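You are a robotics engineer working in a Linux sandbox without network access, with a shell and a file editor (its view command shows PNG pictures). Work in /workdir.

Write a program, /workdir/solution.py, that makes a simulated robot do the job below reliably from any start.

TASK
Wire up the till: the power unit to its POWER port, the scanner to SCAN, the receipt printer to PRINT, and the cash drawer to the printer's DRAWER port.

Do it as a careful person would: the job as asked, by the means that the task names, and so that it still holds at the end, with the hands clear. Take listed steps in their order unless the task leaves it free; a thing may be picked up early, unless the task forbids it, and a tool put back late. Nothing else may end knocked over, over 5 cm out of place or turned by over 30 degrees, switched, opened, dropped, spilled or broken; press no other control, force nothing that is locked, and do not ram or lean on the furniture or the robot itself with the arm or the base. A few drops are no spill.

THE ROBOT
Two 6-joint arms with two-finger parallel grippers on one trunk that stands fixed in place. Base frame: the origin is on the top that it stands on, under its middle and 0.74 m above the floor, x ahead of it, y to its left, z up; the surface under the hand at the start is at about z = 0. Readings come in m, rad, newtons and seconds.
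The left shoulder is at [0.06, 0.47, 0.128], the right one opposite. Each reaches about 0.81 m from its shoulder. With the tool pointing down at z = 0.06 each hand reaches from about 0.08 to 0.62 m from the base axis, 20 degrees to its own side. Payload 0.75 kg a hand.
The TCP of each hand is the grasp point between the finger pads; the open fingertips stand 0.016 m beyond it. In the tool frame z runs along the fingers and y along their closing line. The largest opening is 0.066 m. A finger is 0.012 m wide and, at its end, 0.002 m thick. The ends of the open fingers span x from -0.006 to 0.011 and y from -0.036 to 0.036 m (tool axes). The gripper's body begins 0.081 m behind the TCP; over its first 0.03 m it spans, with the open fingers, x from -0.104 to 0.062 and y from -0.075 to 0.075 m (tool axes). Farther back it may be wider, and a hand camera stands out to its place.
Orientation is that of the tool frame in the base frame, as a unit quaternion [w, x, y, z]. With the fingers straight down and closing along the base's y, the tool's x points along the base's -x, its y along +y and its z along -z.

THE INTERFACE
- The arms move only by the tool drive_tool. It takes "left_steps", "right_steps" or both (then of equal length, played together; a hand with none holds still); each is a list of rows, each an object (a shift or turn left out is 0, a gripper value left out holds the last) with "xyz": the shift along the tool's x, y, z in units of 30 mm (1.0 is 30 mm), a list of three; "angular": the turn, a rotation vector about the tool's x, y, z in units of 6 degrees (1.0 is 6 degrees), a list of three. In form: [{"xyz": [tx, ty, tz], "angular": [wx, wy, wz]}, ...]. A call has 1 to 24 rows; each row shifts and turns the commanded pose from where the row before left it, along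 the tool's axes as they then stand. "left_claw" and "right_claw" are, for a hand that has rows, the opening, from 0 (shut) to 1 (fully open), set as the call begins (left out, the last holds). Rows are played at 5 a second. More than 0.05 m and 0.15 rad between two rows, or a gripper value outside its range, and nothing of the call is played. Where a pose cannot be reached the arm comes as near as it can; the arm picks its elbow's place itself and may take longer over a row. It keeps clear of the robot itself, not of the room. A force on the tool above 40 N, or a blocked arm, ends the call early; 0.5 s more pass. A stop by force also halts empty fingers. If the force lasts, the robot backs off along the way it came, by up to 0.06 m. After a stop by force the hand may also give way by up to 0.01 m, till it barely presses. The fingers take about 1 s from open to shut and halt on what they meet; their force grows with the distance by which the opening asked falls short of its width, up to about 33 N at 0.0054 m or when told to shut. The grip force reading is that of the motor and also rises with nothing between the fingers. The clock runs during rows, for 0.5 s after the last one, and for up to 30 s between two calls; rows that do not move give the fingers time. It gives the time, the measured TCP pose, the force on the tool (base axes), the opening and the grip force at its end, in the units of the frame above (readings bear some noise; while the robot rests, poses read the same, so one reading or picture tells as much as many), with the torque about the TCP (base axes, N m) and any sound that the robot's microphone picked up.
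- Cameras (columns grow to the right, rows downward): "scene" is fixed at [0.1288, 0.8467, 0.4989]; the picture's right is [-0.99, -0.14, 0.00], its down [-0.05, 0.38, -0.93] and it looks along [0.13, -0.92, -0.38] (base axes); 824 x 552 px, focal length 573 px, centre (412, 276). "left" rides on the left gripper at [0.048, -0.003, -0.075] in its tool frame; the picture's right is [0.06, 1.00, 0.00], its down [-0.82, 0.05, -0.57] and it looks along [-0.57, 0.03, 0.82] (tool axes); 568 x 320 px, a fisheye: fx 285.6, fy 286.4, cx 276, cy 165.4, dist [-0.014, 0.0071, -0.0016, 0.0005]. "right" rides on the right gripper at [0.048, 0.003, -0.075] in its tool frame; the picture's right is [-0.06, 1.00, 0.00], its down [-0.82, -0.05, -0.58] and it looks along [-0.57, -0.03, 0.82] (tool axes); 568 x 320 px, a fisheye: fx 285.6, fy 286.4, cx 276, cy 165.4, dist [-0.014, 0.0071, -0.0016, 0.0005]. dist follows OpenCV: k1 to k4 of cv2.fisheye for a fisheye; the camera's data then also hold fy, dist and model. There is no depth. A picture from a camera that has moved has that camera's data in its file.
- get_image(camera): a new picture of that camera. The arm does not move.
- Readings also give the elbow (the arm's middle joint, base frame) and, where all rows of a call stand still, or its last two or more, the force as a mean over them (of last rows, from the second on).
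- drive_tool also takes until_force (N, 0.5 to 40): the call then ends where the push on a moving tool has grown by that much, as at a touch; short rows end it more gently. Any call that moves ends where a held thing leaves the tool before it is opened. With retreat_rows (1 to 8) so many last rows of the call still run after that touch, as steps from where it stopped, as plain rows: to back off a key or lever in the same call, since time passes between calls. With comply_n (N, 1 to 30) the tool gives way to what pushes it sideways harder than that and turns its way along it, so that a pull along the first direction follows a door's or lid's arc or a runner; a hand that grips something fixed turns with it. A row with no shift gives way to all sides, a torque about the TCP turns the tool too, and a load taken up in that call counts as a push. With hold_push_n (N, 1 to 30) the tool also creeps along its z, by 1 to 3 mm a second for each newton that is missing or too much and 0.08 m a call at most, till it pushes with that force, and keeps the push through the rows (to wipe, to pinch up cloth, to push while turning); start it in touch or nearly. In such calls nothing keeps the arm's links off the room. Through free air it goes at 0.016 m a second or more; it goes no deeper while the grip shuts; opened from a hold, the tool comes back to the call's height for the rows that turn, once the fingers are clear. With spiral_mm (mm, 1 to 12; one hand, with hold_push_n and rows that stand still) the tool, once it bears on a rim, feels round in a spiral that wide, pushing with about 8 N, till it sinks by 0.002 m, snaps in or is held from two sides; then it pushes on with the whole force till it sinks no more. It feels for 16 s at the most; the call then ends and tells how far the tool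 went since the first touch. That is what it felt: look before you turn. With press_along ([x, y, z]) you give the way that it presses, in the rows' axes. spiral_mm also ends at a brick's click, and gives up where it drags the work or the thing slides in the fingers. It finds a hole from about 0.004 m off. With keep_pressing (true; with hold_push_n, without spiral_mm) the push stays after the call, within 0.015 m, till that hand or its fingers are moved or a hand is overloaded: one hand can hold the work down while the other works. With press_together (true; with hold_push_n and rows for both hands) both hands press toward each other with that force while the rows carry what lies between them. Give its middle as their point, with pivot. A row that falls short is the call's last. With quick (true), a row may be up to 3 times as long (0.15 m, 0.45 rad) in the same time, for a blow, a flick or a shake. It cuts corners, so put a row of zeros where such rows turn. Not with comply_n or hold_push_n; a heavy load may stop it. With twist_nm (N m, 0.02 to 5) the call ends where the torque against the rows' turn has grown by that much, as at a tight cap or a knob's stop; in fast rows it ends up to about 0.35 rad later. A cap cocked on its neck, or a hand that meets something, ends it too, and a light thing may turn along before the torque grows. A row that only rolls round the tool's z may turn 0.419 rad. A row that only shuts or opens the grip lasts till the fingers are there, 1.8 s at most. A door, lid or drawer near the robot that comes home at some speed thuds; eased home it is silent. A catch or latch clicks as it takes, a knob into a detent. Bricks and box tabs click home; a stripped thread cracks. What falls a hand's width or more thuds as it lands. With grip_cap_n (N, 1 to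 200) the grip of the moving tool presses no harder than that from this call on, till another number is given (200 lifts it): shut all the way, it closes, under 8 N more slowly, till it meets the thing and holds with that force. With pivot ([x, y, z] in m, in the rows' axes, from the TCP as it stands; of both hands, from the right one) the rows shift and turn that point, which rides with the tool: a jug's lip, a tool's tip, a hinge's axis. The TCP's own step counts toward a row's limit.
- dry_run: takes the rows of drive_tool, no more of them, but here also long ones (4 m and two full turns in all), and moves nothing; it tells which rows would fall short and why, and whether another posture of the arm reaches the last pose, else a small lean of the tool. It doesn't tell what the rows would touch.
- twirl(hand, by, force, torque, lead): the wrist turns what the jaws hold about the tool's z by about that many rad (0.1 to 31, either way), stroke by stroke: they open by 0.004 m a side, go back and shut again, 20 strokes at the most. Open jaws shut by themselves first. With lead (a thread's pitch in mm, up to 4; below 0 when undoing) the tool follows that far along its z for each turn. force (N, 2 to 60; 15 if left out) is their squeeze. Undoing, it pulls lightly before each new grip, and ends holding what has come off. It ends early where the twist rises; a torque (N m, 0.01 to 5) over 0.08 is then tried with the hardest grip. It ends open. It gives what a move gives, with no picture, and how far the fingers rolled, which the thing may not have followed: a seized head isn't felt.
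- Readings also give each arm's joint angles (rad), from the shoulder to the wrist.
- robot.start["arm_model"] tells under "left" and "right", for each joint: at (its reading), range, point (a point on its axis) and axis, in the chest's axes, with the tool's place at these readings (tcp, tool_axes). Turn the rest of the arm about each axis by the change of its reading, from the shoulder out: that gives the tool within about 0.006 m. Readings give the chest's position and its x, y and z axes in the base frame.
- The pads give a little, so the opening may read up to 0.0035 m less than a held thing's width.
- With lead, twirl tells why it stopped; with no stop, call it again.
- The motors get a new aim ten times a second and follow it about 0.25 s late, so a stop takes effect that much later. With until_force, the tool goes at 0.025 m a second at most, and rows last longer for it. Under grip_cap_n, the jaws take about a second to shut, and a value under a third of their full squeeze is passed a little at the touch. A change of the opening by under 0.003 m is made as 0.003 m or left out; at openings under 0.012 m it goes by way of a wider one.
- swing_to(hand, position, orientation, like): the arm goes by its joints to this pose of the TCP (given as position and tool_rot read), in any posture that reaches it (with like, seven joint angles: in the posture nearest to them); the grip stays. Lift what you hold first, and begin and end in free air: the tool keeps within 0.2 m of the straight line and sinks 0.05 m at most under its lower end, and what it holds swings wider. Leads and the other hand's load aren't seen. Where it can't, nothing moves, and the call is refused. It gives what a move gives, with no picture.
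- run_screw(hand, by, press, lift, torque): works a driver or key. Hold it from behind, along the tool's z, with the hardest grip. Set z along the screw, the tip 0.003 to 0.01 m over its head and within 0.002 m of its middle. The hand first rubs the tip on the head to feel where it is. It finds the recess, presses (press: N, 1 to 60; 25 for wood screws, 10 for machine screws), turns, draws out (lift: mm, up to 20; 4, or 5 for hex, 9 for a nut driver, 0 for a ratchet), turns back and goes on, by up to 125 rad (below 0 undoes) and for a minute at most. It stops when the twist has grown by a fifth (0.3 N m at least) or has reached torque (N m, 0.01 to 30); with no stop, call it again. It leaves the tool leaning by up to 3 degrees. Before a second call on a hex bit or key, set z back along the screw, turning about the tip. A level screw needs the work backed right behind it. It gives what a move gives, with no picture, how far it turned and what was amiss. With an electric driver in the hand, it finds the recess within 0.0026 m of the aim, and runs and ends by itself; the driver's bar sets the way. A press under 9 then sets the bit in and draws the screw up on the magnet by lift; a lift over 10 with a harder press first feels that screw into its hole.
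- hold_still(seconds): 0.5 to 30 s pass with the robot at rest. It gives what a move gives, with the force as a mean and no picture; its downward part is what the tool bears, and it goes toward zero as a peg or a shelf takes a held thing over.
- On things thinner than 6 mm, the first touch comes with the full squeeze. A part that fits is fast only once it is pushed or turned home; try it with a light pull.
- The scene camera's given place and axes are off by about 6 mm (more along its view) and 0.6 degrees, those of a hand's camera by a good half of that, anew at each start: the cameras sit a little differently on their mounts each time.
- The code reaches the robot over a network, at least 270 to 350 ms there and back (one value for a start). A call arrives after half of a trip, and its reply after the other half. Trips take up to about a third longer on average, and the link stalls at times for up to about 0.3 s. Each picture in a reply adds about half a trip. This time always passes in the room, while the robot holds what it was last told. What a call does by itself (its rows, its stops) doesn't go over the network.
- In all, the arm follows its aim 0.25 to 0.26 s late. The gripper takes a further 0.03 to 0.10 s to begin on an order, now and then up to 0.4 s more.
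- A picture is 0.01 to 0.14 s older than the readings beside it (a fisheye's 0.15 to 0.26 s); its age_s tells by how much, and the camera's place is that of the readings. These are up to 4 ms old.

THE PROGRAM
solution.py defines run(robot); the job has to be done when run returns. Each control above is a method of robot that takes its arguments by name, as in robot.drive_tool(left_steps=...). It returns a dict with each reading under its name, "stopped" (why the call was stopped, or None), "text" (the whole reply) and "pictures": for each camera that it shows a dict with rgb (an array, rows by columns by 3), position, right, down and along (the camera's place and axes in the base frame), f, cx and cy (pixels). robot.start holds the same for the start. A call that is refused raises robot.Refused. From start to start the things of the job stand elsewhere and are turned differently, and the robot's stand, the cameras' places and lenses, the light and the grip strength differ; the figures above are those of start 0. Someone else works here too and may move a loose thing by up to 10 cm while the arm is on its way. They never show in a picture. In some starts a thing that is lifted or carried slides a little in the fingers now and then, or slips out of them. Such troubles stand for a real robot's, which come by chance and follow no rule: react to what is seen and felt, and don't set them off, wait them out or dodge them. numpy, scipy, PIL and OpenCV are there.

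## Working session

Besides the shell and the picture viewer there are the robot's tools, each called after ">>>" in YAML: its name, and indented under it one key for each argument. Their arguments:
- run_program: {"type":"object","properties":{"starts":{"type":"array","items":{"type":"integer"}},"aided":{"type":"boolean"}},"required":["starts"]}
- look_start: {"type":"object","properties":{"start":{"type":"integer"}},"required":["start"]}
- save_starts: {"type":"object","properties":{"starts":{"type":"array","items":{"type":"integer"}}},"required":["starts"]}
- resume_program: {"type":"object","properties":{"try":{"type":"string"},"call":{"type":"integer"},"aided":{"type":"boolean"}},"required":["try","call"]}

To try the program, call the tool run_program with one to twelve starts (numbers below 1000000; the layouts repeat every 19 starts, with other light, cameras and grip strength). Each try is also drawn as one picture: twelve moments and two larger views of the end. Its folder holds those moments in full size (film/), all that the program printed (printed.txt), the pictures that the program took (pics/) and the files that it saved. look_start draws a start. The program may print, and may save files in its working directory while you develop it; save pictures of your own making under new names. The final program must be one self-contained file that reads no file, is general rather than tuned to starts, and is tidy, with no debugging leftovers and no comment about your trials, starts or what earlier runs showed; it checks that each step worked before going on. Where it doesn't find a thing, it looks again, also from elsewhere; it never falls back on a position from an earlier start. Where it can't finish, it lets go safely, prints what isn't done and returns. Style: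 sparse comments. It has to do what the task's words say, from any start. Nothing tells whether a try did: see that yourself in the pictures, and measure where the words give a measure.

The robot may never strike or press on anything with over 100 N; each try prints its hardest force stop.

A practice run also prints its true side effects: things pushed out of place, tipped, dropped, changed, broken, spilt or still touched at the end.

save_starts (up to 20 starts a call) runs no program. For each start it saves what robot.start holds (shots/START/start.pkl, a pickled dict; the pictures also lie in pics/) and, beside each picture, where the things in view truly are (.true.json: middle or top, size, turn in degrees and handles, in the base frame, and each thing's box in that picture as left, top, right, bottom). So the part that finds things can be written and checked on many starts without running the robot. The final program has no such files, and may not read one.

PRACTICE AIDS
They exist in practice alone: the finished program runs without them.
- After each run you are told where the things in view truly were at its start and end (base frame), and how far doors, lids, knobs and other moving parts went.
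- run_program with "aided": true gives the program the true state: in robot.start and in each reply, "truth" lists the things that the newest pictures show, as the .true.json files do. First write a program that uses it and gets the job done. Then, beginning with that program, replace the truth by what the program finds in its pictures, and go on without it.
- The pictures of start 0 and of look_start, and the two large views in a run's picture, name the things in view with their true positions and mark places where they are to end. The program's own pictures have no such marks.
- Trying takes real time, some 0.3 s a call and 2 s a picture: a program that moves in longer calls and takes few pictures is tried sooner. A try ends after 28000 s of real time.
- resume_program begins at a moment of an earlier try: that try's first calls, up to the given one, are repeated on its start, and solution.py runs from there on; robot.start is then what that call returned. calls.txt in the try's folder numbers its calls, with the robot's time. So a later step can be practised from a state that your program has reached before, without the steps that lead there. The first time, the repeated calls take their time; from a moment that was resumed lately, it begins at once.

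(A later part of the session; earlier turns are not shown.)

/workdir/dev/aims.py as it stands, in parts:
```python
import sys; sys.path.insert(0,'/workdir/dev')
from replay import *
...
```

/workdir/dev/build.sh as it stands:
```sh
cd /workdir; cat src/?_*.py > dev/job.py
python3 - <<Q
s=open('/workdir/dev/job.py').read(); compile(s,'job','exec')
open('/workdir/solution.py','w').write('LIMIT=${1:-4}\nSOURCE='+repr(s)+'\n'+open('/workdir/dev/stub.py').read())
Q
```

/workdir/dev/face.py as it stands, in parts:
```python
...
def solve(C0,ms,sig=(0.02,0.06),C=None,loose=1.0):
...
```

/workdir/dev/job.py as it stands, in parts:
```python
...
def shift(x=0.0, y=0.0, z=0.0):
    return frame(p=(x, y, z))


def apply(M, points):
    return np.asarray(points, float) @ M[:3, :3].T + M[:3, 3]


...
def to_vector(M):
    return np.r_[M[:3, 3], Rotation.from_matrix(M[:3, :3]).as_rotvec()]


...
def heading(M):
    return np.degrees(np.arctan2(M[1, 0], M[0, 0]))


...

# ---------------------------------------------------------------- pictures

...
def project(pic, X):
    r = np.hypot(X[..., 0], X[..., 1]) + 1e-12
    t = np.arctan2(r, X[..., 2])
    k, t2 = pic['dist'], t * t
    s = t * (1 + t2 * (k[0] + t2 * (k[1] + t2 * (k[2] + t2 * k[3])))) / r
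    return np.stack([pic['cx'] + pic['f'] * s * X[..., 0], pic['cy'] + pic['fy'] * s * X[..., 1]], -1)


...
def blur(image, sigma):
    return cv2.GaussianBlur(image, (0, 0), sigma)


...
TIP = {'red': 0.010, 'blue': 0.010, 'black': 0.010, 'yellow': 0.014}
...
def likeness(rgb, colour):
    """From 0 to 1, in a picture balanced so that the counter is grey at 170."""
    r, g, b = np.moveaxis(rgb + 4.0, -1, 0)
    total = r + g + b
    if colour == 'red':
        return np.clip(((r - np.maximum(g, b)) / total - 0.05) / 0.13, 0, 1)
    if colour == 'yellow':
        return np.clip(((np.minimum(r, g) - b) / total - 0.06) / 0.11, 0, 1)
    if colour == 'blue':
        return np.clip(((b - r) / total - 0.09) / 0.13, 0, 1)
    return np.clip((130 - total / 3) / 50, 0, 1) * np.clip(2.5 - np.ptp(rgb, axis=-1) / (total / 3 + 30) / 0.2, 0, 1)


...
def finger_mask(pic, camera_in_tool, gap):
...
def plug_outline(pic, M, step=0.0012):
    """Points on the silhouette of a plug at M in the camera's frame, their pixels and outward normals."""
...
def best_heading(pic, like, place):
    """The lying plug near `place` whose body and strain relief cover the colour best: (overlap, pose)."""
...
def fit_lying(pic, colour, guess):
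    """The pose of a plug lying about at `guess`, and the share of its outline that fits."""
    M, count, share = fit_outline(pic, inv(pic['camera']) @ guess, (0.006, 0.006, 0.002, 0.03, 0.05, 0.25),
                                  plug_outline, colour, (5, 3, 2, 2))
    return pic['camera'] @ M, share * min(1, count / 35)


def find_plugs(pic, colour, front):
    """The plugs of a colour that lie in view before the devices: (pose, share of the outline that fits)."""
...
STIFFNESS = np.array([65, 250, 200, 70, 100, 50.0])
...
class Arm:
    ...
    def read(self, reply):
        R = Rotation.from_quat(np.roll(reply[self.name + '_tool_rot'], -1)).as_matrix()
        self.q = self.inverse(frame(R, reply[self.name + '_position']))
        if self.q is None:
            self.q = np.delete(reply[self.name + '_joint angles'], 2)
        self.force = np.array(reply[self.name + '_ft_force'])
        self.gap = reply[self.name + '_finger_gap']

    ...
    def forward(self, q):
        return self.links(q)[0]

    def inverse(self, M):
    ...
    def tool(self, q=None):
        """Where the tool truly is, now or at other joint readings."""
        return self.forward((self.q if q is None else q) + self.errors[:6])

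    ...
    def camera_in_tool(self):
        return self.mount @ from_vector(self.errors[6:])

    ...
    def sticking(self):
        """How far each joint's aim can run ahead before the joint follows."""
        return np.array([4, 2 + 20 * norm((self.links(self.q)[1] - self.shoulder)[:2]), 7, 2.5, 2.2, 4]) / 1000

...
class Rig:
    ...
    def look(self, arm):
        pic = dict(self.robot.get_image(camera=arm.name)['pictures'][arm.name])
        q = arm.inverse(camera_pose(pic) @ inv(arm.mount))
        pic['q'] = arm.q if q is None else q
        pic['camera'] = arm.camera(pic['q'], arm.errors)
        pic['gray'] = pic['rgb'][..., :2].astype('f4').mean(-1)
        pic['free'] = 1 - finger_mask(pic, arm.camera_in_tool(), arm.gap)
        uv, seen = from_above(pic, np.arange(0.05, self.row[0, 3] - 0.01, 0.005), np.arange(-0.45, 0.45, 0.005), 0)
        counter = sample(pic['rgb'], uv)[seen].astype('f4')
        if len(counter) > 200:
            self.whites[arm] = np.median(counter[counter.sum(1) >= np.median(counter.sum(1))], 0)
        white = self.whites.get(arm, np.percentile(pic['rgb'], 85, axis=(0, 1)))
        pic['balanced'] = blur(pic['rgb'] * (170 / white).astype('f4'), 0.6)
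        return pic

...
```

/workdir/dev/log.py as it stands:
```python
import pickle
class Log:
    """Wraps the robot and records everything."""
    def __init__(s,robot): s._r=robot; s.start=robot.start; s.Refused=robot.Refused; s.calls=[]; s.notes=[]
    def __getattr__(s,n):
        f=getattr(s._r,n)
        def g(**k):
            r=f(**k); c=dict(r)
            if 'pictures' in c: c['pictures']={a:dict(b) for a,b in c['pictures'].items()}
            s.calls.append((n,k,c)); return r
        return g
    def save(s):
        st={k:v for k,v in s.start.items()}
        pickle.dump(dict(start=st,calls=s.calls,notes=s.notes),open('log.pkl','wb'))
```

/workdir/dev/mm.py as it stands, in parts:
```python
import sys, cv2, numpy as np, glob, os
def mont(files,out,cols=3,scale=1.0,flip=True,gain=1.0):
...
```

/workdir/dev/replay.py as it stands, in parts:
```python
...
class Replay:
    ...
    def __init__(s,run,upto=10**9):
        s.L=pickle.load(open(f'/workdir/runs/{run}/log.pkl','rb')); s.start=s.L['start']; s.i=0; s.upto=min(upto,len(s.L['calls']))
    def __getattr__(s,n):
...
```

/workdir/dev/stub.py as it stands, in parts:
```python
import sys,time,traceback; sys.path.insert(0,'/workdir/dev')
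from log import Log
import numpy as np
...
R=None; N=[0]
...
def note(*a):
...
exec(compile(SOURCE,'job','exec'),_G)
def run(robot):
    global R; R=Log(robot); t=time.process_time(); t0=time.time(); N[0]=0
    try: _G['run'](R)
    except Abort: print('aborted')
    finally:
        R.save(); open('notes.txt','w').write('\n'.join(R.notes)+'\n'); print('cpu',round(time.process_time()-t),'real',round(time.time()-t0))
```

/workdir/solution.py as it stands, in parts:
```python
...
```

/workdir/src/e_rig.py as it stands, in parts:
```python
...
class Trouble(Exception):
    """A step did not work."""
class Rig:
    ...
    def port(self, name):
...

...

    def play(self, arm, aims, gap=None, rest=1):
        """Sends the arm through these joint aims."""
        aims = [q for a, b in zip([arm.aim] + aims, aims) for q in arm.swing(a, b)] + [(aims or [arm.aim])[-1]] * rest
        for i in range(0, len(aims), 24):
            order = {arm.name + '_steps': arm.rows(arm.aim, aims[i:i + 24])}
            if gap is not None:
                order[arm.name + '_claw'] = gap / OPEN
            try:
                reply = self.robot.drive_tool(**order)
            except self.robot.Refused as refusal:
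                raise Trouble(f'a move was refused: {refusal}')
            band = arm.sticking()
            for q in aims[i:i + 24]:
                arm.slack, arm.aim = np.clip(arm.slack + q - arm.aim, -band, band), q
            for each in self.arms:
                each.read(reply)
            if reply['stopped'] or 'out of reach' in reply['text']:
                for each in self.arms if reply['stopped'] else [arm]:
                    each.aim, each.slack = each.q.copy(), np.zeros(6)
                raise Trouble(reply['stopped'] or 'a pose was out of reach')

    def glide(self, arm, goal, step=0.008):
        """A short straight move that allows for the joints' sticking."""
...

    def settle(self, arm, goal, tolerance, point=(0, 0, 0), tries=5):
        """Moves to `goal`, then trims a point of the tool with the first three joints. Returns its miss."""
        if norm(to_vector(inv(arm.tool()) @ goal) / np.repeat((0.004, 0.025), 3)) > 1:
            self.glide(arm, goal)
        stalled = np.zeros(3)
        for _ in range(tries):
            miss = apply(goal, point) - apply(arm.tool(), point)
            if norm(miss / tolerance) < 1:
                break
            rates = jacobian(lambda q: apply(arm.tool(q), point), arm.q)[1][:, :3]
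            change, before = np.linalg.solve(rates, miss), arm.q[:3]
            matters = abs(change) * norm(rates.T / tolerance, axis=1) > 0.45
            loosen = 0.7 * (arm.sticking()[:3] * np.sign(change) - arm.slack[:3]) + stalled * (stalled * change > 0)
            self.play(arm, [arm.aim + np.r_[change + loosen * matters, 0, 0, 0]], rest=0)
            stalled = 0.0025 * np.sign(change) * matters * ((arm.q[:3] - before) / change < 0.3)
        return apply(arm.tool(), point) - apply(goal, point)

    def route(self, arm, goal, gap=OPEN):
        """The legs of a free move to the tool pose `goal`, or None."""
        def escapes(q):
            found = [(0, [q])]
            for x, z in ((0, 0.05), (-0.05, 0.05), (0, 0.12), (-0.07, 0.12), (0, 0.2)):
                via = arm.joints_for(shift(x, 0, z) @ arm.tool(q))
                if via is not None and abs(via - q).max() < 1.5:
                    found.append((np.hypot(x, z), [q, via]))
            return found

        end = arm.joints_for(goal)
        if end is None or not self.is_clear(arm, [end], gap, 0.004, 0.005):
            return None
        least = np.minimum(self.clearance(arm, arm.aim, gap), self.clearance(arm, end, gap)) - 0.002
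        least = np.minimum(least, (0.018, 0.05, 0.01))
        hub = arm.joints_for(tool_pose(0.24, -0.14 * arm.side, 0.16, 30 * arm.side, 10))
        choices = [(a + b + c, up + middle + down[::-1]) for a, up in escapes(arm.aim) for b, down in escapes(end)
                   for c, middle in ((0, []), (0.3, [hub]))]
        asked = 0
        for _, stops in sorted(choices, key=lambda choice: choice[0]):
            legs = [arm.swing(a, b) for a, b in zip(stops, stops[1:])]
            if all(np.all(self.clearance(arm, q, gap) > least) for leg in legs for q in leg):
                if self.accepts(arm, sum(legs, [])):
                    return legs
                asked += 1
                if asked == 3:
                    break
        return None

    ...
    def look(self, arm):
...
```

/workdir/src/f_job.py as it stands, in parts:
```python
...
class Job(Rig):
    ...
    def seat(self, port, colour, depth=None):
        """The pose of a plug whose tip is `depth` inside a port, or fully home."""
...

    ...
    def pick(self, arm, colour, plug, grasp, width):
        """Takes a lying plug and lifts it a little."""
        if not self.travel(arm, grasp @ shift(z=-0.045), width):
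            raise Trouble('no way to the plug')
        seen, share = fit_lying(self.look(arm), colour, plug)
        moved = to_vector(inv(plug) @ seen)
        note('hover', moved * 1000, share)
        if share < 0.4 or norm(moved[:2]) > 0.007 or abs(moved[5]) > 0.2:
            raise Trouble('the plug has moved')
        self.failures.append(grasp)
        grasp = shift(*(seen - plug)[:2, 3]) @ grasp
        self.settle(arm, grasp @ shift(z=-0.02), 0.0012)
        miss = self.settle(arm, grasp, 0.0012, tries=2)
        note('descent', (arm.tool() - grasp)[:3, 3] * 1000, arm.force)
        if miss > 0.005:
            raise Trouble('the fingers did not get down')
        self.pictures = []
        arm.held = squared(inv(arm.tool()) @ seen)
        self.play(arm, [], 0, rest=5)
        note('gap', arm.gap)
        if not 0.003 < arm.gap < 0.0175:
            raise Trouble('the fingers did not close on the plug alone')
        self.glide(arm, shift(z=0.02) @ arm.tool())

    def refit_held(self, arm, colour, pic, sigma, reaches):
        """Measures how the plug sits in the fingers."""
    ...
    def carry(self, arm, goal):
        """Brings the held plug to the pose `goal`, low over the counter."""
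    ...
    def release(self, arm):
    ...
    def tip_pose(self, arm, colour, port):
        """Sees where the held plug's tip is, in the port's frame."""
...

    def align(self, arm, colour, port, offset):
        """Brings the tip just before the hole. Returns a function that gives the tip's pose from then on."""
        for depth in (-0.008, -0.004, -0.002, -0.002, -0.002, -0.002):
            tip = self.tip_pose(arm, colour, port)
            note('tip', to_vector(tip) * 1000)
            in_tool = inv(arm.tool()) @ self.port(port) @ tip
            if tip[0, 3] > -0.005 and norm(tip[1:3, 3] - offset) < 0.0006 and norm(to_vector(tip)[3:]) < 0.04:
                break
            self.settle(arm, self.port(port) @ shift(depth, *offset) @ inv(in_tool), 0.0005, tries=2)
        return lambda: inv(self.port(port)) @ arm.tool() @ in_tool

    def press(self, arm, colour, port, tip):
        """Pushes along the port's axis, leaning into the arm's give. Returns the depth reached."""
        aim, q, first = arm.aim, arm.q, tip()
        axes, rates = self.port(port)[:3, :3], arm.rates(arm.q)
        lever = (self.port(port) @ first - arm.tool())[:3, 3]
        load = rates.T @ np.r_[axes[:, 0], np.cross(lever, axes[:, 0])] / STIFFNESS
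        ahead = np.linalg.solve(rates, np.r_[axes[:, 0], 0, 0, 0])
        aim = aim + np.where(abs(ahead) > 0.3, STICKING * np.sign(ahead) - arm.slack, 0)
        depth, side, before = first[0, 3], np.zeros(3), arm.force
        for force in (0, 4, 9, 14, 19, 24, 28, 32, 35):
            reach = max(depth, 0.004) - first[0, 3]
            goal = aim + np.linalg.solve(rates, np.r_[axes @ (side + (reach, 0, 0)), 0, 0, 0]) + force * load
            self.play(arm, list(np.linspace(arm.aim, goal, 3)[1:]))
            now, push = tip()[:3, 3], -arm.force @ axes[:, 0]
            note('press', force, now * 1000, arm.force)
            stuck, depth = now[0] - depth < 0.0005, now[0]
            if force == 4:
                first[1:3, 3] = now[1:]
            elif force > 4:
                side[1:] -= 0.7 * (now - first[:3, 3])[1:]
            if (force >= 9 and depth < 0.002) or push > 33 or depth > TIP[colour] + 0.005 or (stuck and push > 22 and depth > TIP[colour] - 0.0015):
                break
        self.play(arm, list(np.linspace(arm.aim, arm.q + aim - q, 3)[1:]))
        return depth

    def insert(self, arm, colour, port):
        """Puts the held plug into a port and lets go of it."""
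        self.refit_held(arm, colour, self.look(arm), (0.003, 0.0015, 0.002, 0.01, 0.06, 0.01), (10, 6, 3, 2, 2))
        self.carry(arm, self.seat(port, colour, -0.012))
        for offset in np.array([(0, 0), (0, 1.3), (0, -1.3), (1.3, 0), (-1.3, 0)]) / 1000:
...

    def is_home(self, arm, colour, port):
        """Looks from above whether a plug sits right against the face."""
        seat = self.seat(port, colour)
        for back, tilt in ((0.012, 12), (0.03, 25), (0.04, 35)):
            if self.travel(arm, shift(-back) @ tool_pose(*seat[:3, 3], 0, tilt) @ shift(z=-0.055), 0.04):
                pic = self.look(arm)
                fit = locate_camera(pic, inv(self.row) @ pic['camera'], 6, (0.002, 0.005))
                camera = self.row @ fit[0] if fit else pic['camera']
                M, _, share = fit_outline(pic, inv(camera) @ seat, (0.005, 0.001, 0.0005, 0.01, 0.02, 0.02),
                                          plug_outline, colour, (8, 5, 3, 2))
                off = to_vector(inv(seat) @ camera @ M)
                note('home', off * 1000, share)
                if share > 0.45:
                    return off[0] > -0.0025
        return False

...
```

```bash
cd /workdir; python3 - <<'P'
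p='src/e_rig.py'; s=open(p).read()
old=s[s.index("    def settle(self"):s.index("    def route(self")]
new='''    def creep(self, arm, step, run_up=0.0):
        """Shifts the aim slowly; a run-up from behind first takes up the joints' sticking."""
        M = arm.forward(arm.aim)
        if run_up:
            poses = [shift(*step) @ shift(-run_up * part) @ M for part in (1, 1, 0.72, 0.5, 0.32, 0.18, 0.09, 0.04, 0)]
        else:
            poses = [shift(*step * part) @ M for part in (0.45, 0.75, 0.92, 1)]
        aims = [arm.inverse(P) for P in poses]
        if any(q is None for q in aims):
            raise Trouble('a pose was out of reach')
        self.play(arm, aims, rest=0)

'''
s=s.replace(old,new)
s=s.replace('''    def play(self, arm, aims, gap=None, rest=1):
        """Sends the arm through these joint aims."""''','''    def play(self, arm, aims, gap=None, rest=1):
        """Sends the arm through these joint aims."""''')
open(p,'w').write(s)

p='src/f_job.py'; s=open(p).read()
s=s.replace("""        self.settle(arm, grasp @ shift(z=-0.02), 0.0012)
        miss = self.settle(arm, grasp, 0.0012, tries=2)
        note('descent', (arm.tool() - grasp)[:3, 3] * 1000, arm.force)
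        if miss > 0.005:
""","""        self.glide(arm, grasp @ shift(z=-0.024))
        self.glide(arm, grasp @ shift(z=-0.009))
        for _ in range(2):
            self.creep(arm, (grasp - arm.tool())[:3, 3])
            note('descent', (arm.tool() - grasp)[:3, 3] * 1000, arm.force)
            if arm.tool()[2, 3] - grasp[2, 3] < 0.001:
                break
        if norm((arm.tool() - grasp)[:3, 3]) > 0.005:
""")
old=s[s.index("    def align(self"):s.index("    def is_home(self")]
new='''    def align(self, arm, colour, port, offset):
        """Brings the tip just before the hole. Returns a function that gives the tip's pose from then on."""
        def tip():
            return inv(self.port(port)) @ arm.tool() @ in_tool

        for depth in (-0.012, -0.005):
            in_tool = inv(arm.tool()) @ self.port(port) @ self.tip_pose(arm, colour, port)
            note('tip', to_vector(tip()) * 1000)
            self.glide(arm, self.port(port) @ shift(depth, *offset) @ inv(in_tool), step=0.003)
        in_tool = inv(arm.tool()) @ self.port(port) @ self.tip_pose(arm, colour, port)
        for attempt in range(6):
            note('tip', to_vector(tip()) * 1000)
            miss = np.r_[-0.001, offset] - tip()[:3, 3]
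            if miss[0] < 0.002 and norm(miss[1:]) < 0.0007 + 0.0001 * attempt:
                break
            self.creep(arm, miss * (1, 0.7, 0.7), 0.02 * (miss[0] < 1.5 * norm(miss[1:])))
        return tip

    def press(self, arm, colour, port, tip, forces):
        """Pushes along the port's axis, leaning into the arm's give. Returns the depth reached."""
        aim, q, first = arm.aim, arm.q, tip()
        axes, rates = self.port(port)[:3, :3], arm.rates(arm.q)
        lever = (self.port(port) @ first - arm.tool())[:3, 3]
        load = rates.T @ np.r_[axes[:, 0], np.cross(lever, axes[:, 0])] / STIFFNESS
        depth, side = first[0, 3], np.zeros(3)
        for force in forces:
            reach = max(depth, 0.004) - first[0, 3]
            goal = aim + np.linalg.solve(rates, np.r_[axes @ (side + (reach, 0, 0)), 0, 0, 0]) + force * load
            try:
                self.play(arm, list(np.linspace(arm.aim, goal, 3 + (force < 1))[1:]))
            except Trouble:
                note('stop', force, tip()[:3, 3] * 1000)
                return tip()[0, 3]
            now, push = tip()[:3, 3], -arm.force @ axes[:, 0]
            note('press', force, now * 1000, arm.force)
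            gain, depth = now[0] - depth, now[0]
            if force < 6:
                first[1:3, 3] = now[1:]
            else:
                side[1:] -= 0.7 * (now - first[:3, 3])[1:]
            missed = force > 6 and depth < 0.0033 and gain < 0.0003
            home = depth > TIP[colour] + 0.004 or (push > 15 and depth > TIP[colour] - 0.001 and gain < 0.0007)
            if missed or home or push > 32:
                break
        self.play(arm, list(np.linspace(arm.aim, arm.q + aim - q, 3)[1:]))
        return depth

    def insert(self, arm, colour, port):
        """Puts the held plug into a port and lets go of it."""
        self.refit_held(arm, colour, self.look(arm), (0.003, 0.0015, 0.002, 0.01, 0.06, 0.01), (10, 6, 3, 2, 2))
        self.carry(arm, self.seat(port, colour, -0.022))
        for offset in np.array([(0, 0), (0, 0), (0, 1.3), (0, -1.3), (1.3, 0), (-1.3, 0)]) / 1000:
            tip = self.align(arm, colour, port, offset)
            for forces in (range(0, 36, 5), (15, 35), (15, 42)):
                if self.press(arm, colour, port, tip, forces) < 0.0035:
                    break
                depth = self.tip_pose(arm, colour, port)[0, 3]
                note('depth', depth * 1000)
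                if depth > TIP[colour] - 0.0005:
                    return self.release(arm)
            self.glide(arm, shift(-0.022 - tip()[0, 3]) @ arm.tool())
        raise Trouble('the plug did not go home')

'''
s=s.replace(old,new); open(p,'w').write(s)
P
sh dev/build.sh 4
```

```text
(no output)
```

>>> run_program:
  starts: [0,3]
  aided: true

```text
start 0: the program ran to its end; ended at 345 s after 207 calls; force stops 1, the hardest at 40 N; side effects: none; picture: runs/015_start0/film.png
truly, at the start (base frame, m): red lead middle [0.338, 0.09, 0.003]; red plug middle [0.338, 0.315, 0.008], turned 0.0 degrees; red plug middle [0.332, -0.134, 0.008], turned 176.0 degrees; yellow lead middle [0.334, -0.257, 0.003]; yellow plug middle [0.35, -0.033, 0.008], turned 3.0 degrees; yellow plug middle [0.309, -0.481, 0.008], turned 175.0 degrees; blue lead middle [0.259, -0.041, 0.003]; blue plug middle [0.224, 0.18, 0.008], turned 9.0 degrees; blue plug middle [0.295, -0.262, 0.008], turned -171.0 degrees; black lead middle [0.178, -0.15, 0.003]; black plug middle [0.15, 0.072, 0.008], turned 7.0 degrees; black plug middle [0.206, -0.372, 0.008], turned -173.0 degrees
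truly, at the end (base frame, m): red lead middle [0.263, 0.261, 0.015]; red plug middle [0.367, 0.385, 0.032], turned -90.0 degrees; red plug middle [0.367, 0.145, 0.032], turned -90.0 degrees; yellow lead middle [0.334, -0.257, 0.003]; yellow plug middle [0.35, -0.033, 0.008], turned 3.0 degrees; blue lead middle [0.255, 0.166, 0.015]; blue plug middle [0.367, 0.27, 0.032], turned -90.0 degrees; blue plug middle [0.367, 0.075, 0.032], turned -89.0 degrees; black lead middle [0.167, -0.15, 0.003]; black plug middle [0.147, 0.07, 0.008], turned -9.0 degrees; black plug middle [0.205, -0.371, 0.008], turned -173.0 degrees; front fence middle [0.338, 0.594, 0.029], turned 0.0 degrees; lane divider middle [0.368, 0.642, 0.038], turned -90.0 degrees; fittings block middle [0.338, 0.642, 0.01], turned -90.0 degrees
[191] TROUBLE the plug is not where it was seen
[197] TROUBLE the plug is not where it was seen
[203] TROUBLE the plug is not where it was seen
[207] TROUBLE the plug is not where it was seen
aborted
cpu 14 real 328

start 3: the program ran to its end; ended at 197 s after 115 calls; force stops 0; side effects: none; picture: runs/015_start3/film.png
truly, at the start (base frame, m): red lead middle [0.236, 0.061, 0.003]; red plug middle [0.255, 0.284, 0.008], turned -5.0 degrees; red plug middle [0.216, -0.163, 0.008], turned 175.0 degrees; yellow lead middle [0.154, -0.087, 0.003]; yellow plug middle [0.163, 0.139, 0.008], turned -2.0 degrees; yellow plug middle [0.145, -0.312, 0.008], turned 178.0 degrees; blue lead middle [0.111, 0.109, 0.003]; blue plug middle [0.153, 0.329, 0.008], turned -12.0 degrees; blue plug middle [0.082, -0.112, 0.008], turned 174.0 degrees; black lead middle [0.043, -0.118, 0.003]; black plug middle [0.075, 0.104, 0.008], turned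 -8.0 degrees; black plug middle [0.012, -0.34, 0.008], turned 172.0 degrees
truly, at the end (base frame, m): red lead middle [0.23, 0.176, 0.017]; red plug middle [0.267, 0.342, 0.009], turned -85.0 degrees; red plug middle [0.267, 0.145, 0.033], turned -90.0 degrees; yellow lead middle [0.154, -0.086, 0.003]; yellow plug middle [0.163, 0.139, 0.008], turned -2.0 degrees; yellow plug middle [0.145, -0.312, 0.008], turned 178.0 degrees; blue lead middle [0.111, 0.109, 0.003]; blue plug middle [0.153, 0.329, 0.008], turned -12.0 degrees; blue plug middle [0.082, -0.112, 0.008], turned 174.0 degrees; black lead middle [0.043, -0.118, 0.003]; black plug middle [0.075, 0.104, 0.008], turned -8.0 degrees; black plug middle [0.012, -0.34, 0.008], turned 172.0 degrees; front fence middle [0.238, 0.594, 0.029], turned 0.0 degrees; lane divider middle [0.268, 0.642, 0.038], turned -90.0 degrees; fittings block middle [0.238, 0.642, 0.01], turned -90.0 degrees; price ticket middle [0.163, 0.66, 0.03], turned -90.0 degrees
[93] TROUBLE no way to carry the plug
[103] TROUBLE the plug is not where it was seen
[109] TROUBLE the plug is not where it was seen
[115] TROUBLE the plug cannot be taken
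aborted
cpu 11 real 169
```

```bash
cd /workdir; grep -v 'learn\|held\|face' runs/015_start0/notes.txt | cut -c1-170 
```

```text
[30] calib [382.4  76.9  31.4] [array([-1.,  1.,  1., -6.,  1., 38.,  1.,  2.,  2.,  3., -2., -2.]), array([ 11.,   3.,   2., -14., -22.,  24.,  -1.,  -1.,  -3.,  -1.,  -
[36] options [(2.5, 'left', [0.337, 0.317], 91, 'OUT'), (inf, 'right', [0.337, 0.317], 91, 'OUT'), (4.6, 'left', [0.332, -0.133], -93, 'POWER'), (9.7, 'right', [0.332, -0
[39] grasp red OUT left [336.8 317.4   5.8] 90.37 2.647 [78.4 32.  -8. ]
[42] hover [ 1.  -0.6  0.2 -4.5  8.5  1.2] 1
[45] descent [ 0.9 -0.5 -0.4] [ 0.3 -0.9  1. ]
[46] gap 0.0161
[53] tip [-22.9  -4.    2.5 -13.9  -5.2  -3.5]
[55] tip [-11.3   1.   -0.6   8.1   4.   -4.3]
[57] tip [-6.9 -1.1  0.4 -3.9 -1.5  1. ]
[58] tip [-1.1 -0.3  0.6 -4.5 -3.3  2.9]
[59] press 0 [ 3.6 -0.9 -0. ] [-9.2  0.8  3.8]
[60] press 5 [ 4.5 -0.8  0.2] [-9.   1.2 -0.3]
[61] press 10 [ 5.8 -0.6  0.3] [-11.9   0.8  -1.8]
[62] press 15 [ 6.5 -0.7  0.4] [-16.7   1.   -2.4]
[63] press 20 [ 7.6 -0.6  0.4] [-22.9   1.   -2.4]
[64] press 25 [10.6 -0.6  0.7] [-21.9  -0.7  -4.4]
[65] press 30 [11.7 -0.6  0.8] [-36.    2.2  -3. ]
[67] depth 11.48
[71] home [ 1.3 -0.1 -0.3  0.9  9.5 -5. ] 0.9701
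[74] options [(1.3, 'left', [0.306, 0.007], -75, 'POWER'), (8.3, 'right', [0.306, 0.007], -75, 'POWER')]
[76] grasp red POWER left [305.8   6.6   5.7] -74.68 2.116 [-74.7  32.    0. ]
[78] hover [  0.6   0.4   0.2  -2.  -13.7   1.4] 0.9688
[81] descent [0.1 0.2 0.3] [-1.9  4.4  2.4]
[82] gap 0.0157
[89] tip [-24.6  -2.4   5.   -9.8  -2.1  -9.4]
[91] tip [-10.9  -0.3  -0.1  -3.3  -7.2  -5.6]
[93] tip [-5.2 -0.3  0.4 -2.3 -1.1  9. ]
[94] tip [-1.7  1.3 -0.2  1.6  1.3 10.2]
[95] tip [-0.9 -0.4 -0.3  1.7  1.3 10.2]
[96] press 0 [ 3.2  0.7 -0.3] [-4.6  5.1  1.5]
[97] press 5 [ 4.9  0.  -0.2] [-9.   3.7  2.5]
[98] press 10 [6.3 0.5 0. ] [-11.8   1.5   1.4]
[99] press 15 [ 7.5  0.4 -0. ] [-17.6   2.1   1.2]
[100] press 20 [11.7  0.4  0. ] [-22.3   0.9  -0.5]
[101] press 25 [11.8  0.3 -0. ] [-32.1   3.8   1.3]
[103] depth 11
[107] home [ 0.9 -0.1 -0.2  0.1  4.8  4.7] 1
[113] options [(3.3, 'left', [0.223, 0.182], 102, 'SCANNER'), (11.1, 'right', [0.223, 0.182], 102, 'SCANNER'), (inf, 'left', [0.296, -0.262], -81, 'SCAN'), (1.4, 'right',
[116] grasp blue SCAN right [ 297.6 -262.2    5.6] -80.53 1.831 [-80.5  32.    0. ]
[118] hover [  2.6  -0.2  -0.9   6.7 -28.8   3.7] 0.9091
[121] descent [0.3 0.6 0.1] [-0.1  0.6  1.3]
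[122] gap 0.0157
[129] tip [-22.8  -0.2   0.4  -8.9 -17.6  -6.4]
[131] tip [-12.3  -0.3  -0.5  -0.5   7.7   2. ]
[133] tip [-4.7 -0.2  0.9 -0.2 -6.7  3.8]
[134] tip [-3.   0.9  0.2  4.2 -8.6  3. ]
[135] tip [-0.5  0.5  0.1  4.2 -8.7  2.9]
[136] press 0 [2.3 0.2 0.4] [-3.7 -8.5 -1.1]
[137] press 5 [4.  0.3 0.3] [ -9.5 -11.   -0.8]
[138] press 10 [5.2 0.4 0.3] [-16.4 -10.   -0.3]
[139] press 15 [9.6 0.4 0.1] [-16.9  -0.1  -0.8]
[140] stop 20 [11.3 -0.1  0.1]
[141] depth 11.12
[145] home [ 1.6 -0.1 -0.  -0.2 10.5 -2.6] 0.9836
[152] options [(2.3, 'left', [0.205, 0.232], 76, 'SCANNER'), (10.5, 'right', [0.205, 0.232], 76, 'SCANNER')]
[154] grasp blue SCANNER left [205.2 233.5   4.9] 75.61 4.295 [75.6 32.   0. ]
[156] hover [  0.6  -0.2   0.7  -2.  -18.3   5.7] 0.9385
[159] descent [-0.6 -0.4  0.6] [ 0.7 -0.1  1.6]
[160] gap 0.0157
[167] tip [-22.6  -1.5   3.2  -1.2  -6.7  -4.3]
[169] tip [-12.6  -0.5   0.5   4.3  -8.5  -3.2]
[171] tip [-3.3 -0.1  0.5 -5.7 -5.7  3.1]
[172] tip [-1.6 -0.4 -0.2 -3.7 -3.8  3.7]
[173] press 0 [3.  0.1 0.3] [-4.2  4.   0.9]
[174] press 5 [4.6 0.3 0.2] [-6.2  2.   1.2]
[175] press 10 [5.9 0.4 0.3] [-11.5   0.8  -1. ]
[176] press 15 [7.3 0.4 0.1] [-18.    0.4  -1.1]
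[177] press 20 [9.7 0.1 0.2] [-17.1   0.3  -5. ]
[178] press 25 [11.7  0.2  0.1] [-27.9  -0.2  -1.9]
[179] stop 30 [11.7  0.2  0.1]
[180] depth 11.85
[184] home [ 0.9  0.2 -0.5 -0.1  7.4  0.3] 1
[189] options [(1.6, 'left', [0.146, 0.071], 82, 'PRINT'), (1.9, 'right', [0.146, 0.071], 82, 'PRINT'), (inf, 'left', [0.208, -0.371], -82, 'PRINTER'), (1.2, 'right', [0.
[191] TROUBLE the plug is not where it was seen
[195] options [(1.6, 'left', [0.146, 0.071], 82, 'PRINT'), (1.9, 'right', [0.146, 0.071], 82, 'PRINT'), (inf, 'left', [0.208, -0.372], -82, 'PRINTER'), (1.2, 'right', [0.
[197] TROUBLE the plug is not where it was seen
[201] options [(1.9, 'left', [0.146, 0.071], 82, 'PRINT'), (2.2, 'right', [0.146, 0.071], 82, 'PRINT'), (inf, 'left', [0.208, -0.372], -82, 'PRINTER'), (1.2, 'right', [0.
[203] TROUBLE the plug is not where it was seen
[205] options [(inf, 'left', [0.208, -0.371], -84, 'PRINT'), (2.5, 'right', [0.208, -0.371], -84, 'PRINT'), (inf, 'left', [0.155, -0.423], 134, 'PRINTER'), (4.2, 'right',
[207] TROUBLE the plug is not where it was seen
```

```bash
cd /workdir; cat > dev/pv.py <<'P'
"""pv.py RUN cols scale call..."""
import sys,glob,pickle,cv2,numpy as np; sys.path.insert(0,'/workdir/dev')
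from mm import mont
L=pickle.load(open(f'/workdir/runs/{sys.argv[1]}/log.pkl','rb')); ims=[]
for a in sys.argv[4:]:
    lo,hi=(a.split('-')*2)[:2]
    for i in range(int(lo),int(hi)+1):
        if i<=len(L['calls']) and L['calls'][i-1][0]=='get_image':
            for nm,p in L['calls'][i-1][2]['pictures'].items():
                im=p['rgb'][::-1,::-1,::-1].copy(); cv2.putText(im,f'{i} {nm}',(5,15),0,.55,(0,255,255),1); ims.append(im)
mont(ims,'/workdir/view/a.jpg',int(sys.argv[2]),float(sys.argv[3]),flip=False)
P
python3 dev/pv.py 015_start0 3 0.8 185-191 204-207;  grep -v 'learn\|held\|face' runs/015_start3/notes.txt | cut -c1-200 | grep -v press
```

```text
[35] calib [280.   77.3  31.6] [array([-11., -10.,  -1.,  34.,  20., -51.,   2.,   3.,   2.,   3.,   3.,   1.]), array([-19., -10.,   7.,  82.,  -9., -45.,   4.,  -0.,  -3.,   3.,  -4.,  -4.])] [array
[41] options [(7.6, 'left', [0.25, 0.285], 84, 'OUT'), (inf, 'right', [0.25, 0.285], 84, 'OUT'), (2.4, 'left', [0.212, -0.165], -95, 'POWER'), (7.7, 'right', [0.212, -0.165], -95, 'POWER')]
[43] grasp red POWER left [ 214.4 -164.3    7.4] -94.6 4.457 [-94.6  24.    8. ]
[45] hover [-0.4  0.4 -0.2 11.1 -4.7 -2.7] 1
[48] descent [-0.5 -0.   1.1] [-1.9  6.4  1.9]
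[49] descent [-0.3 -0.4 -0.5] [-2.2  6.8  0.8]
[50] gap 0.0158
[57] tip [-23.4  -3.6   4.3  -5.7 -14.2  -7.9]
[59] tip [-13.1   1.9  -1.8   0.7   6.1   8. ]
[61] tip [-4.7  0.2 -1.3  1.   3.  -1.4]
[62] tip [-1.3 -2.   0.5  2.  -1.2 -7.3]
[63] tip [-1.7  1.6 -1.6  3.1  3.  -2.9]
[64] tip [-0.6  0.3  0.4  1.1  0.8 -3.4]
[71] stop 30 [10.9  0.   0.1]
[72] depth 11.29
[76] home [ 0.9  0.1 -0.2 -1.6  8.5  3.6] 1
[78] options [(12.2, 'left', [0.252, 0.334], 102, 'OUT'), (inf, 'right', [0.252, 0.334], 102, 'OUT')]
[81] grasp red OUT left [252.7 336.2   6.5] 99.16 inf None
[82] aside [0.2 0.3 0. ] 99.16 9.722
[88] hover [  3.9  -2.4  -4.1 -33.5   5.9  86. ] 0.8143
[91] descent [ 0.5 -0.1  0.2] [ 0.8 -0.5  2.2]
[92] gap 0.0165
[93] TROUBLE no way to carry the plug
[100] options [(18.1, 'left', [0.264, 0.34], 97, 'OUT'), (inf, 'right', [0.264, 0.34], 97, 'OUT')]
[103] TROUBLE the plug is not where it was seen
[106] options [(18.9, 'left', [0.264, 0.34], 97, 'OUT'), (inf, 'right', [0.264, 0.34], 97, 'OUT')]
[109] TROUBLE the plug is not where it was seen
[112] options [(19.3, 'left', [0.264, 0.34], 97, 'OUT'), (inf, 'right', [0.264, 0.34], 97, 'OUT')]
[115] grasp red OUT left [263.7 343.    6.4] 102.6 inf None
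[115] TROUBLE the plug cannot be taken
```

View /workdir/view/a.jpg

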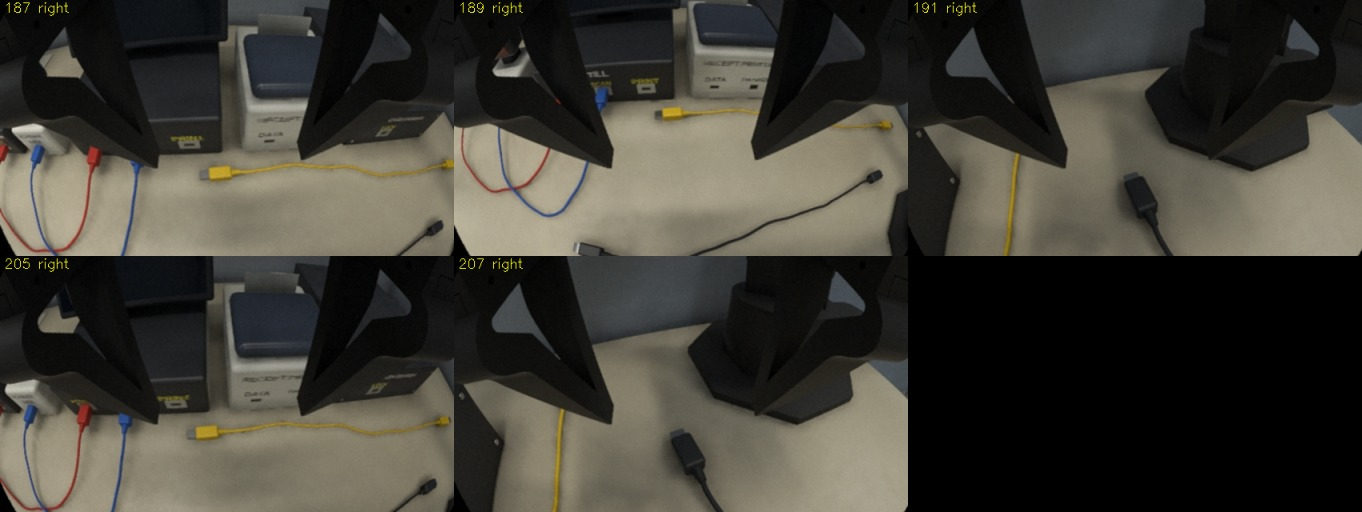

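```bash
cd /workdir; python3 - <<'P'
s=open('dev/stub.py').read()
s=s.replace("def run(robot):","""import hook; hook.attach(_G,lambda:R)
def run(robot):""")
open('dev/stub.py','w').write(s)
s=open('dev/log.py').read()
s=s.replace("s.notes=[]","s.notes=[]; s.states={}").replace("notes=s.notes)","notes=s.notes,states=s.states)")
open('dev/log.py','w').write(s)
P
cat > dev/hook.py <<'P'
import numpy as np
def attach(G,get):
    look=G['Rig'].look
    def wrapped(self,arm):
        pic=look(self,arm); R=get()
        R.states[len(R.calls)]=dict(arm=arm.name,q=pic['q'],camera=pic['camera'],gap=arm.gap,eye=arm.camera_in_tool(),row=self.row.copy(),white=self.whites.get(arm),
            held=None if arm.held is None else arm.held.copy(),errors=arm.errors.copy(),mount=arm.mount,seated=dict(self.seated),caller=__import__('sys')._getframe(1).f_code.co_name)
        return pic
    G['Rig'].look=wrapped
P
cat > dev/data.py <<'P'
import sys,os,pickle,glob; sys.path.insert(0,'/workdir/dev')
from replay import *
import hook,cv2
J=load()
def states(run):
    L=pickle.load(open(f'/workdir/runs/{run}/log.pkl','rb'))
    if 'states' not in L:
        from log import Log
        t=open(f'/workdir/runs/{run}/solution.py').read(); G0={}; exec(t[:t.index('\nimport sys,time')],G0)
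        G={'note':lambda *a:None}; exec(G0['SOURCE'],G); R=Log(Replay(run)); hook.attach(G,lambda:R)
        try: G['run'](R)
        except End as e: print('end',e)
        L['states']=R.states; pickle.dump(L,open(f'/workdir/runs/{run}/log.pkl','wb'))
    return L
def picture(L,i):
    s=L['states'][i]; r=L['calls'][i-1][2]; pic=dict(r['pictures'][s['arm']]); pic.update(camera=s['camera'],q=s['q'])
    pic['gray']=pic['rgb'][...,:2].astype('f4').mean(-1); pic['free']=1-J.finger_mask(pic,s['eye'],s['gap'])
    w=s['white'] if s['white'] is not None else np.percentile(pic['rgb'],85,axis=(0,1))
    pic['balanced']=J.blur(pic['rgb']*(170/w).astype('f4'),0.6); pic['truth']=r.get('truth'); return pic,s
def draw(pic,Ms,scale=3,centre=None,half=70):
    im=np.clip(pic['balanced'][...,::-1],0,255).astype('u1'); im=(255*(im/255)**.6).astype('u1'); im=cv2.resize(im,None,fx=scale,fy=scale,interpolation=cv2.INTER_CUBIC)
    for M,c in Ms:
        _,uv,_=J.plug_outline(pic,J.inv(pic['camera'])@M)
        for p in uv: cv2.circle(im,tuple(((p+.5)*scale).astype(int).tolist()),1,c,-1)
    if centre is not None:
        u=(J.project(pic,J.apply(J.inv(pic['camera']),centre))+.5)*scale
        im=cv2.getRectSubPix(im,(2*half*scale,2*half*scale),tuple(map(float,u)))
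    return im[::-1,::-1].copy()
P
cd dev; python3 - <<'P'
from data import *
L=states('015_start0'); L3=states('015_start3')
print(L['calls'][190][2]['truth'][:2])
for LL,i,col in ((L,191,'black'),(L,207,'black'),(L3,103,'red'),(L3,109,'red')):
    pic,s=picture(LL,i)
    for t in pic['truth']:
        if t['name']==col+' plug':
            p=np.array(t['middle']); p[2]=J.LYING
            like=J.likeness(pic['balanced'],col).astype('f4'); o,g=J.best_heading(pic,like,p); print(i,p*1e3,o,J.heading(g),J.fit_lying(pic,col,g)[1],len(J.find_plugs(pic,col,s['row'][0,3]-.003)))
P
```

```text
end 207 drive_tool
end 115 drive_tool
[{'name': 'red lead', 'centre': [0.263, 0.261, 0.015], 'corners': [[0.261, 0.358, 0.015], [0.244, 0.175, 0.01], [0.344, 0.145, 0.033], [0.343, 0.385, 0.033]], 'top_z': 0.033}, {'name': 'red plug', 'centre': [0.367, 0.385, 0.032], 'size': [0.017, 0.015, 0.05], 'yaw': -90.0, 'tilt': 89, 'foot_top_z': [0.024, 0.041]}]Traceback (most recent call last):
  File "<stdin>", line 8, in <module>
KeyError: 'middle'
```

```bash
cd /workdir/dev; python3 - <<'P'
from data import *
from mm import mont
L=states('015_start0'); L3=states('015_start3'); ims=[]
for LL,i,col in ((L,191,'black'),(L,207,'black'),(L3,103,'red'),(L3,109,'red'),(L3,88,'red')):
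    pic,s=picture(LL,i)
    for t in pic['truth']:
        if t['name']==col+' plug' and t['centre'][2]<.02:
            p=np.array(t['centre']); p[2]=J.LYING
            like=J.likeness(pic['balanced'],col).astype('f4'); o,g=J.best_heading(pic,like,p); M,sh=J.fit_lying(pic,col,g); print(i,p*1e3,t['yaw']+90,o,J.heading(g),sh,len(J.find_plugs(pic,col,s['row'][0,3]-.003)))
            ims.append(draw(pic,[(M,(0,255,0))],centre=p)); ims.append(draw(dict(pic,balanced=np.dstack([like*255]*3)),[],centre=p))
mont(ims[0::2]+ims[1::2],'../view/a.jpg',len(ims)//2,0.7,flip=False)
P
```

```text
191 [147.   70.    7.5] 81.0 0.0 0.0 0.0 0
191 [ 205.  -371.     7.5] -83.0 0.6502567211466797 -100.0 0.3979296066252588 0
207 [147.   70.    7.5] 81.0 0.0 0.0 0.0 0
207 [ 205.  -371.     7.5] -83.0 0.6530369431134522 -90.00000000000001 0.4240165631469979 0
103 [267.  342.    7.5] 5.0 0.8917173679576424 90.0 0.5652173913043478 0
109 [267.  342.    7.5] 5.0 0.8437014191120509 90.0 0.5652173913043478 0
88 [256.  336.    7.5] 22.0 0.9258018065778373 100.0 0.7464788732394366 1
```

View /workdir/view/a.jpg

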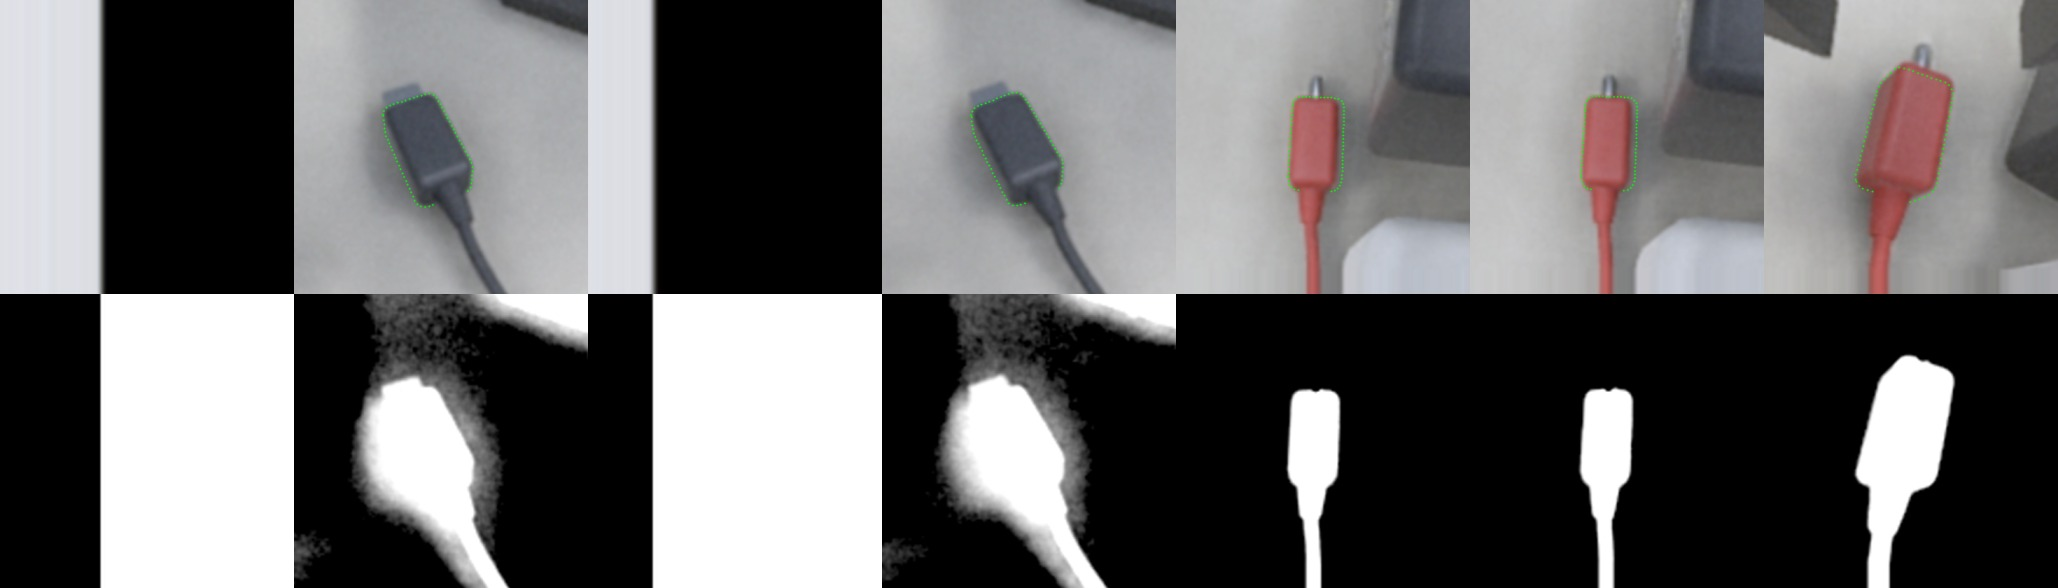

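```bash
cd /workdir/dev; python3 - <<'P'
from data import *
L=states('015_start3')
for i,s in L['states'].items():
    if i>40:
        print(i,[(t['centre'],t['yaw'],t.get('tilt'),t.get('foot_top_z')) for t in L['calls'][i-1][2]['truth'] if t['name']=='red plug' and t['centre'][1]>.2])
P
cd ..; ls runs/015_start3/film; python3 dev/pv.py 015_start3 3 0.8 53-57 76-88
```

```text
41 [([0.255, 0.284, 0.008], -5.0, 90, [0.0, 0.015])]
43 [([0.255, 0.284, 0.008], -5.0, 90, [0.0, 0.015])]
45 [([0.255, 0.284, 0.008], -5.0, 90, [0.0, 0.015])]
52 [([0.255, 0.284, 0.008], -5.0, 90, [0.0, 0.015])]
57 [([0.256, 0.335, 0.009], -102.0, 90, [0.0, 0.017])]
59 [([0.256, 0.335, 0.009], -112.0, 90, [0.0, 0.017])]
61 [([0.256, 0.335, 0.009], -108.0, 90, [0.0, 0.017])]
72 [([0.256, 0.336, 0.009], -69.0, 90, [0.0, 0.017])]
76 [([0.256, 0.336, 0.009], -68.0, 90, [0.0, 0.017])]
78 [([0.256, 0.336, 0.009], -68.0, 90, [0.0, 0.017])]
81 [([0.256, 0.336, 0.009], -68.0, 90, [0.0, 0.017])]
88 [([0.256, 0.336, 0.009], -68.0, 90, [0.0, 0.017])]
100 [([0.267, 0.342, 0.009], -85.0, 90, [0.0, 0.017])]
103 [([0.267, 0.342, 0.009], -85.0, 90, [0.0, 0.017])]
106 [([0.267, 0.342, 0.009], -85.0, 90, [0.0, 0.017])]
109 [([0.267, 0.342, 0.009], -85.0, 90, [0.0, 0.017])]
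112 [([0.267, 0.342, 0.009], -85.0, 90, [0.0, 0.017])]
115 [([0.267, 0.342, 0.009], -85.0, 90, [0.0, 0.017])]
00_0s.png
01_19s.png
02_30s.png
03_49s.png
04_62s.png
05_81s.png
06_96s.png
07_116s.png
08_131s.png
09_156s.png
10_175s.png
11_197s.png
```

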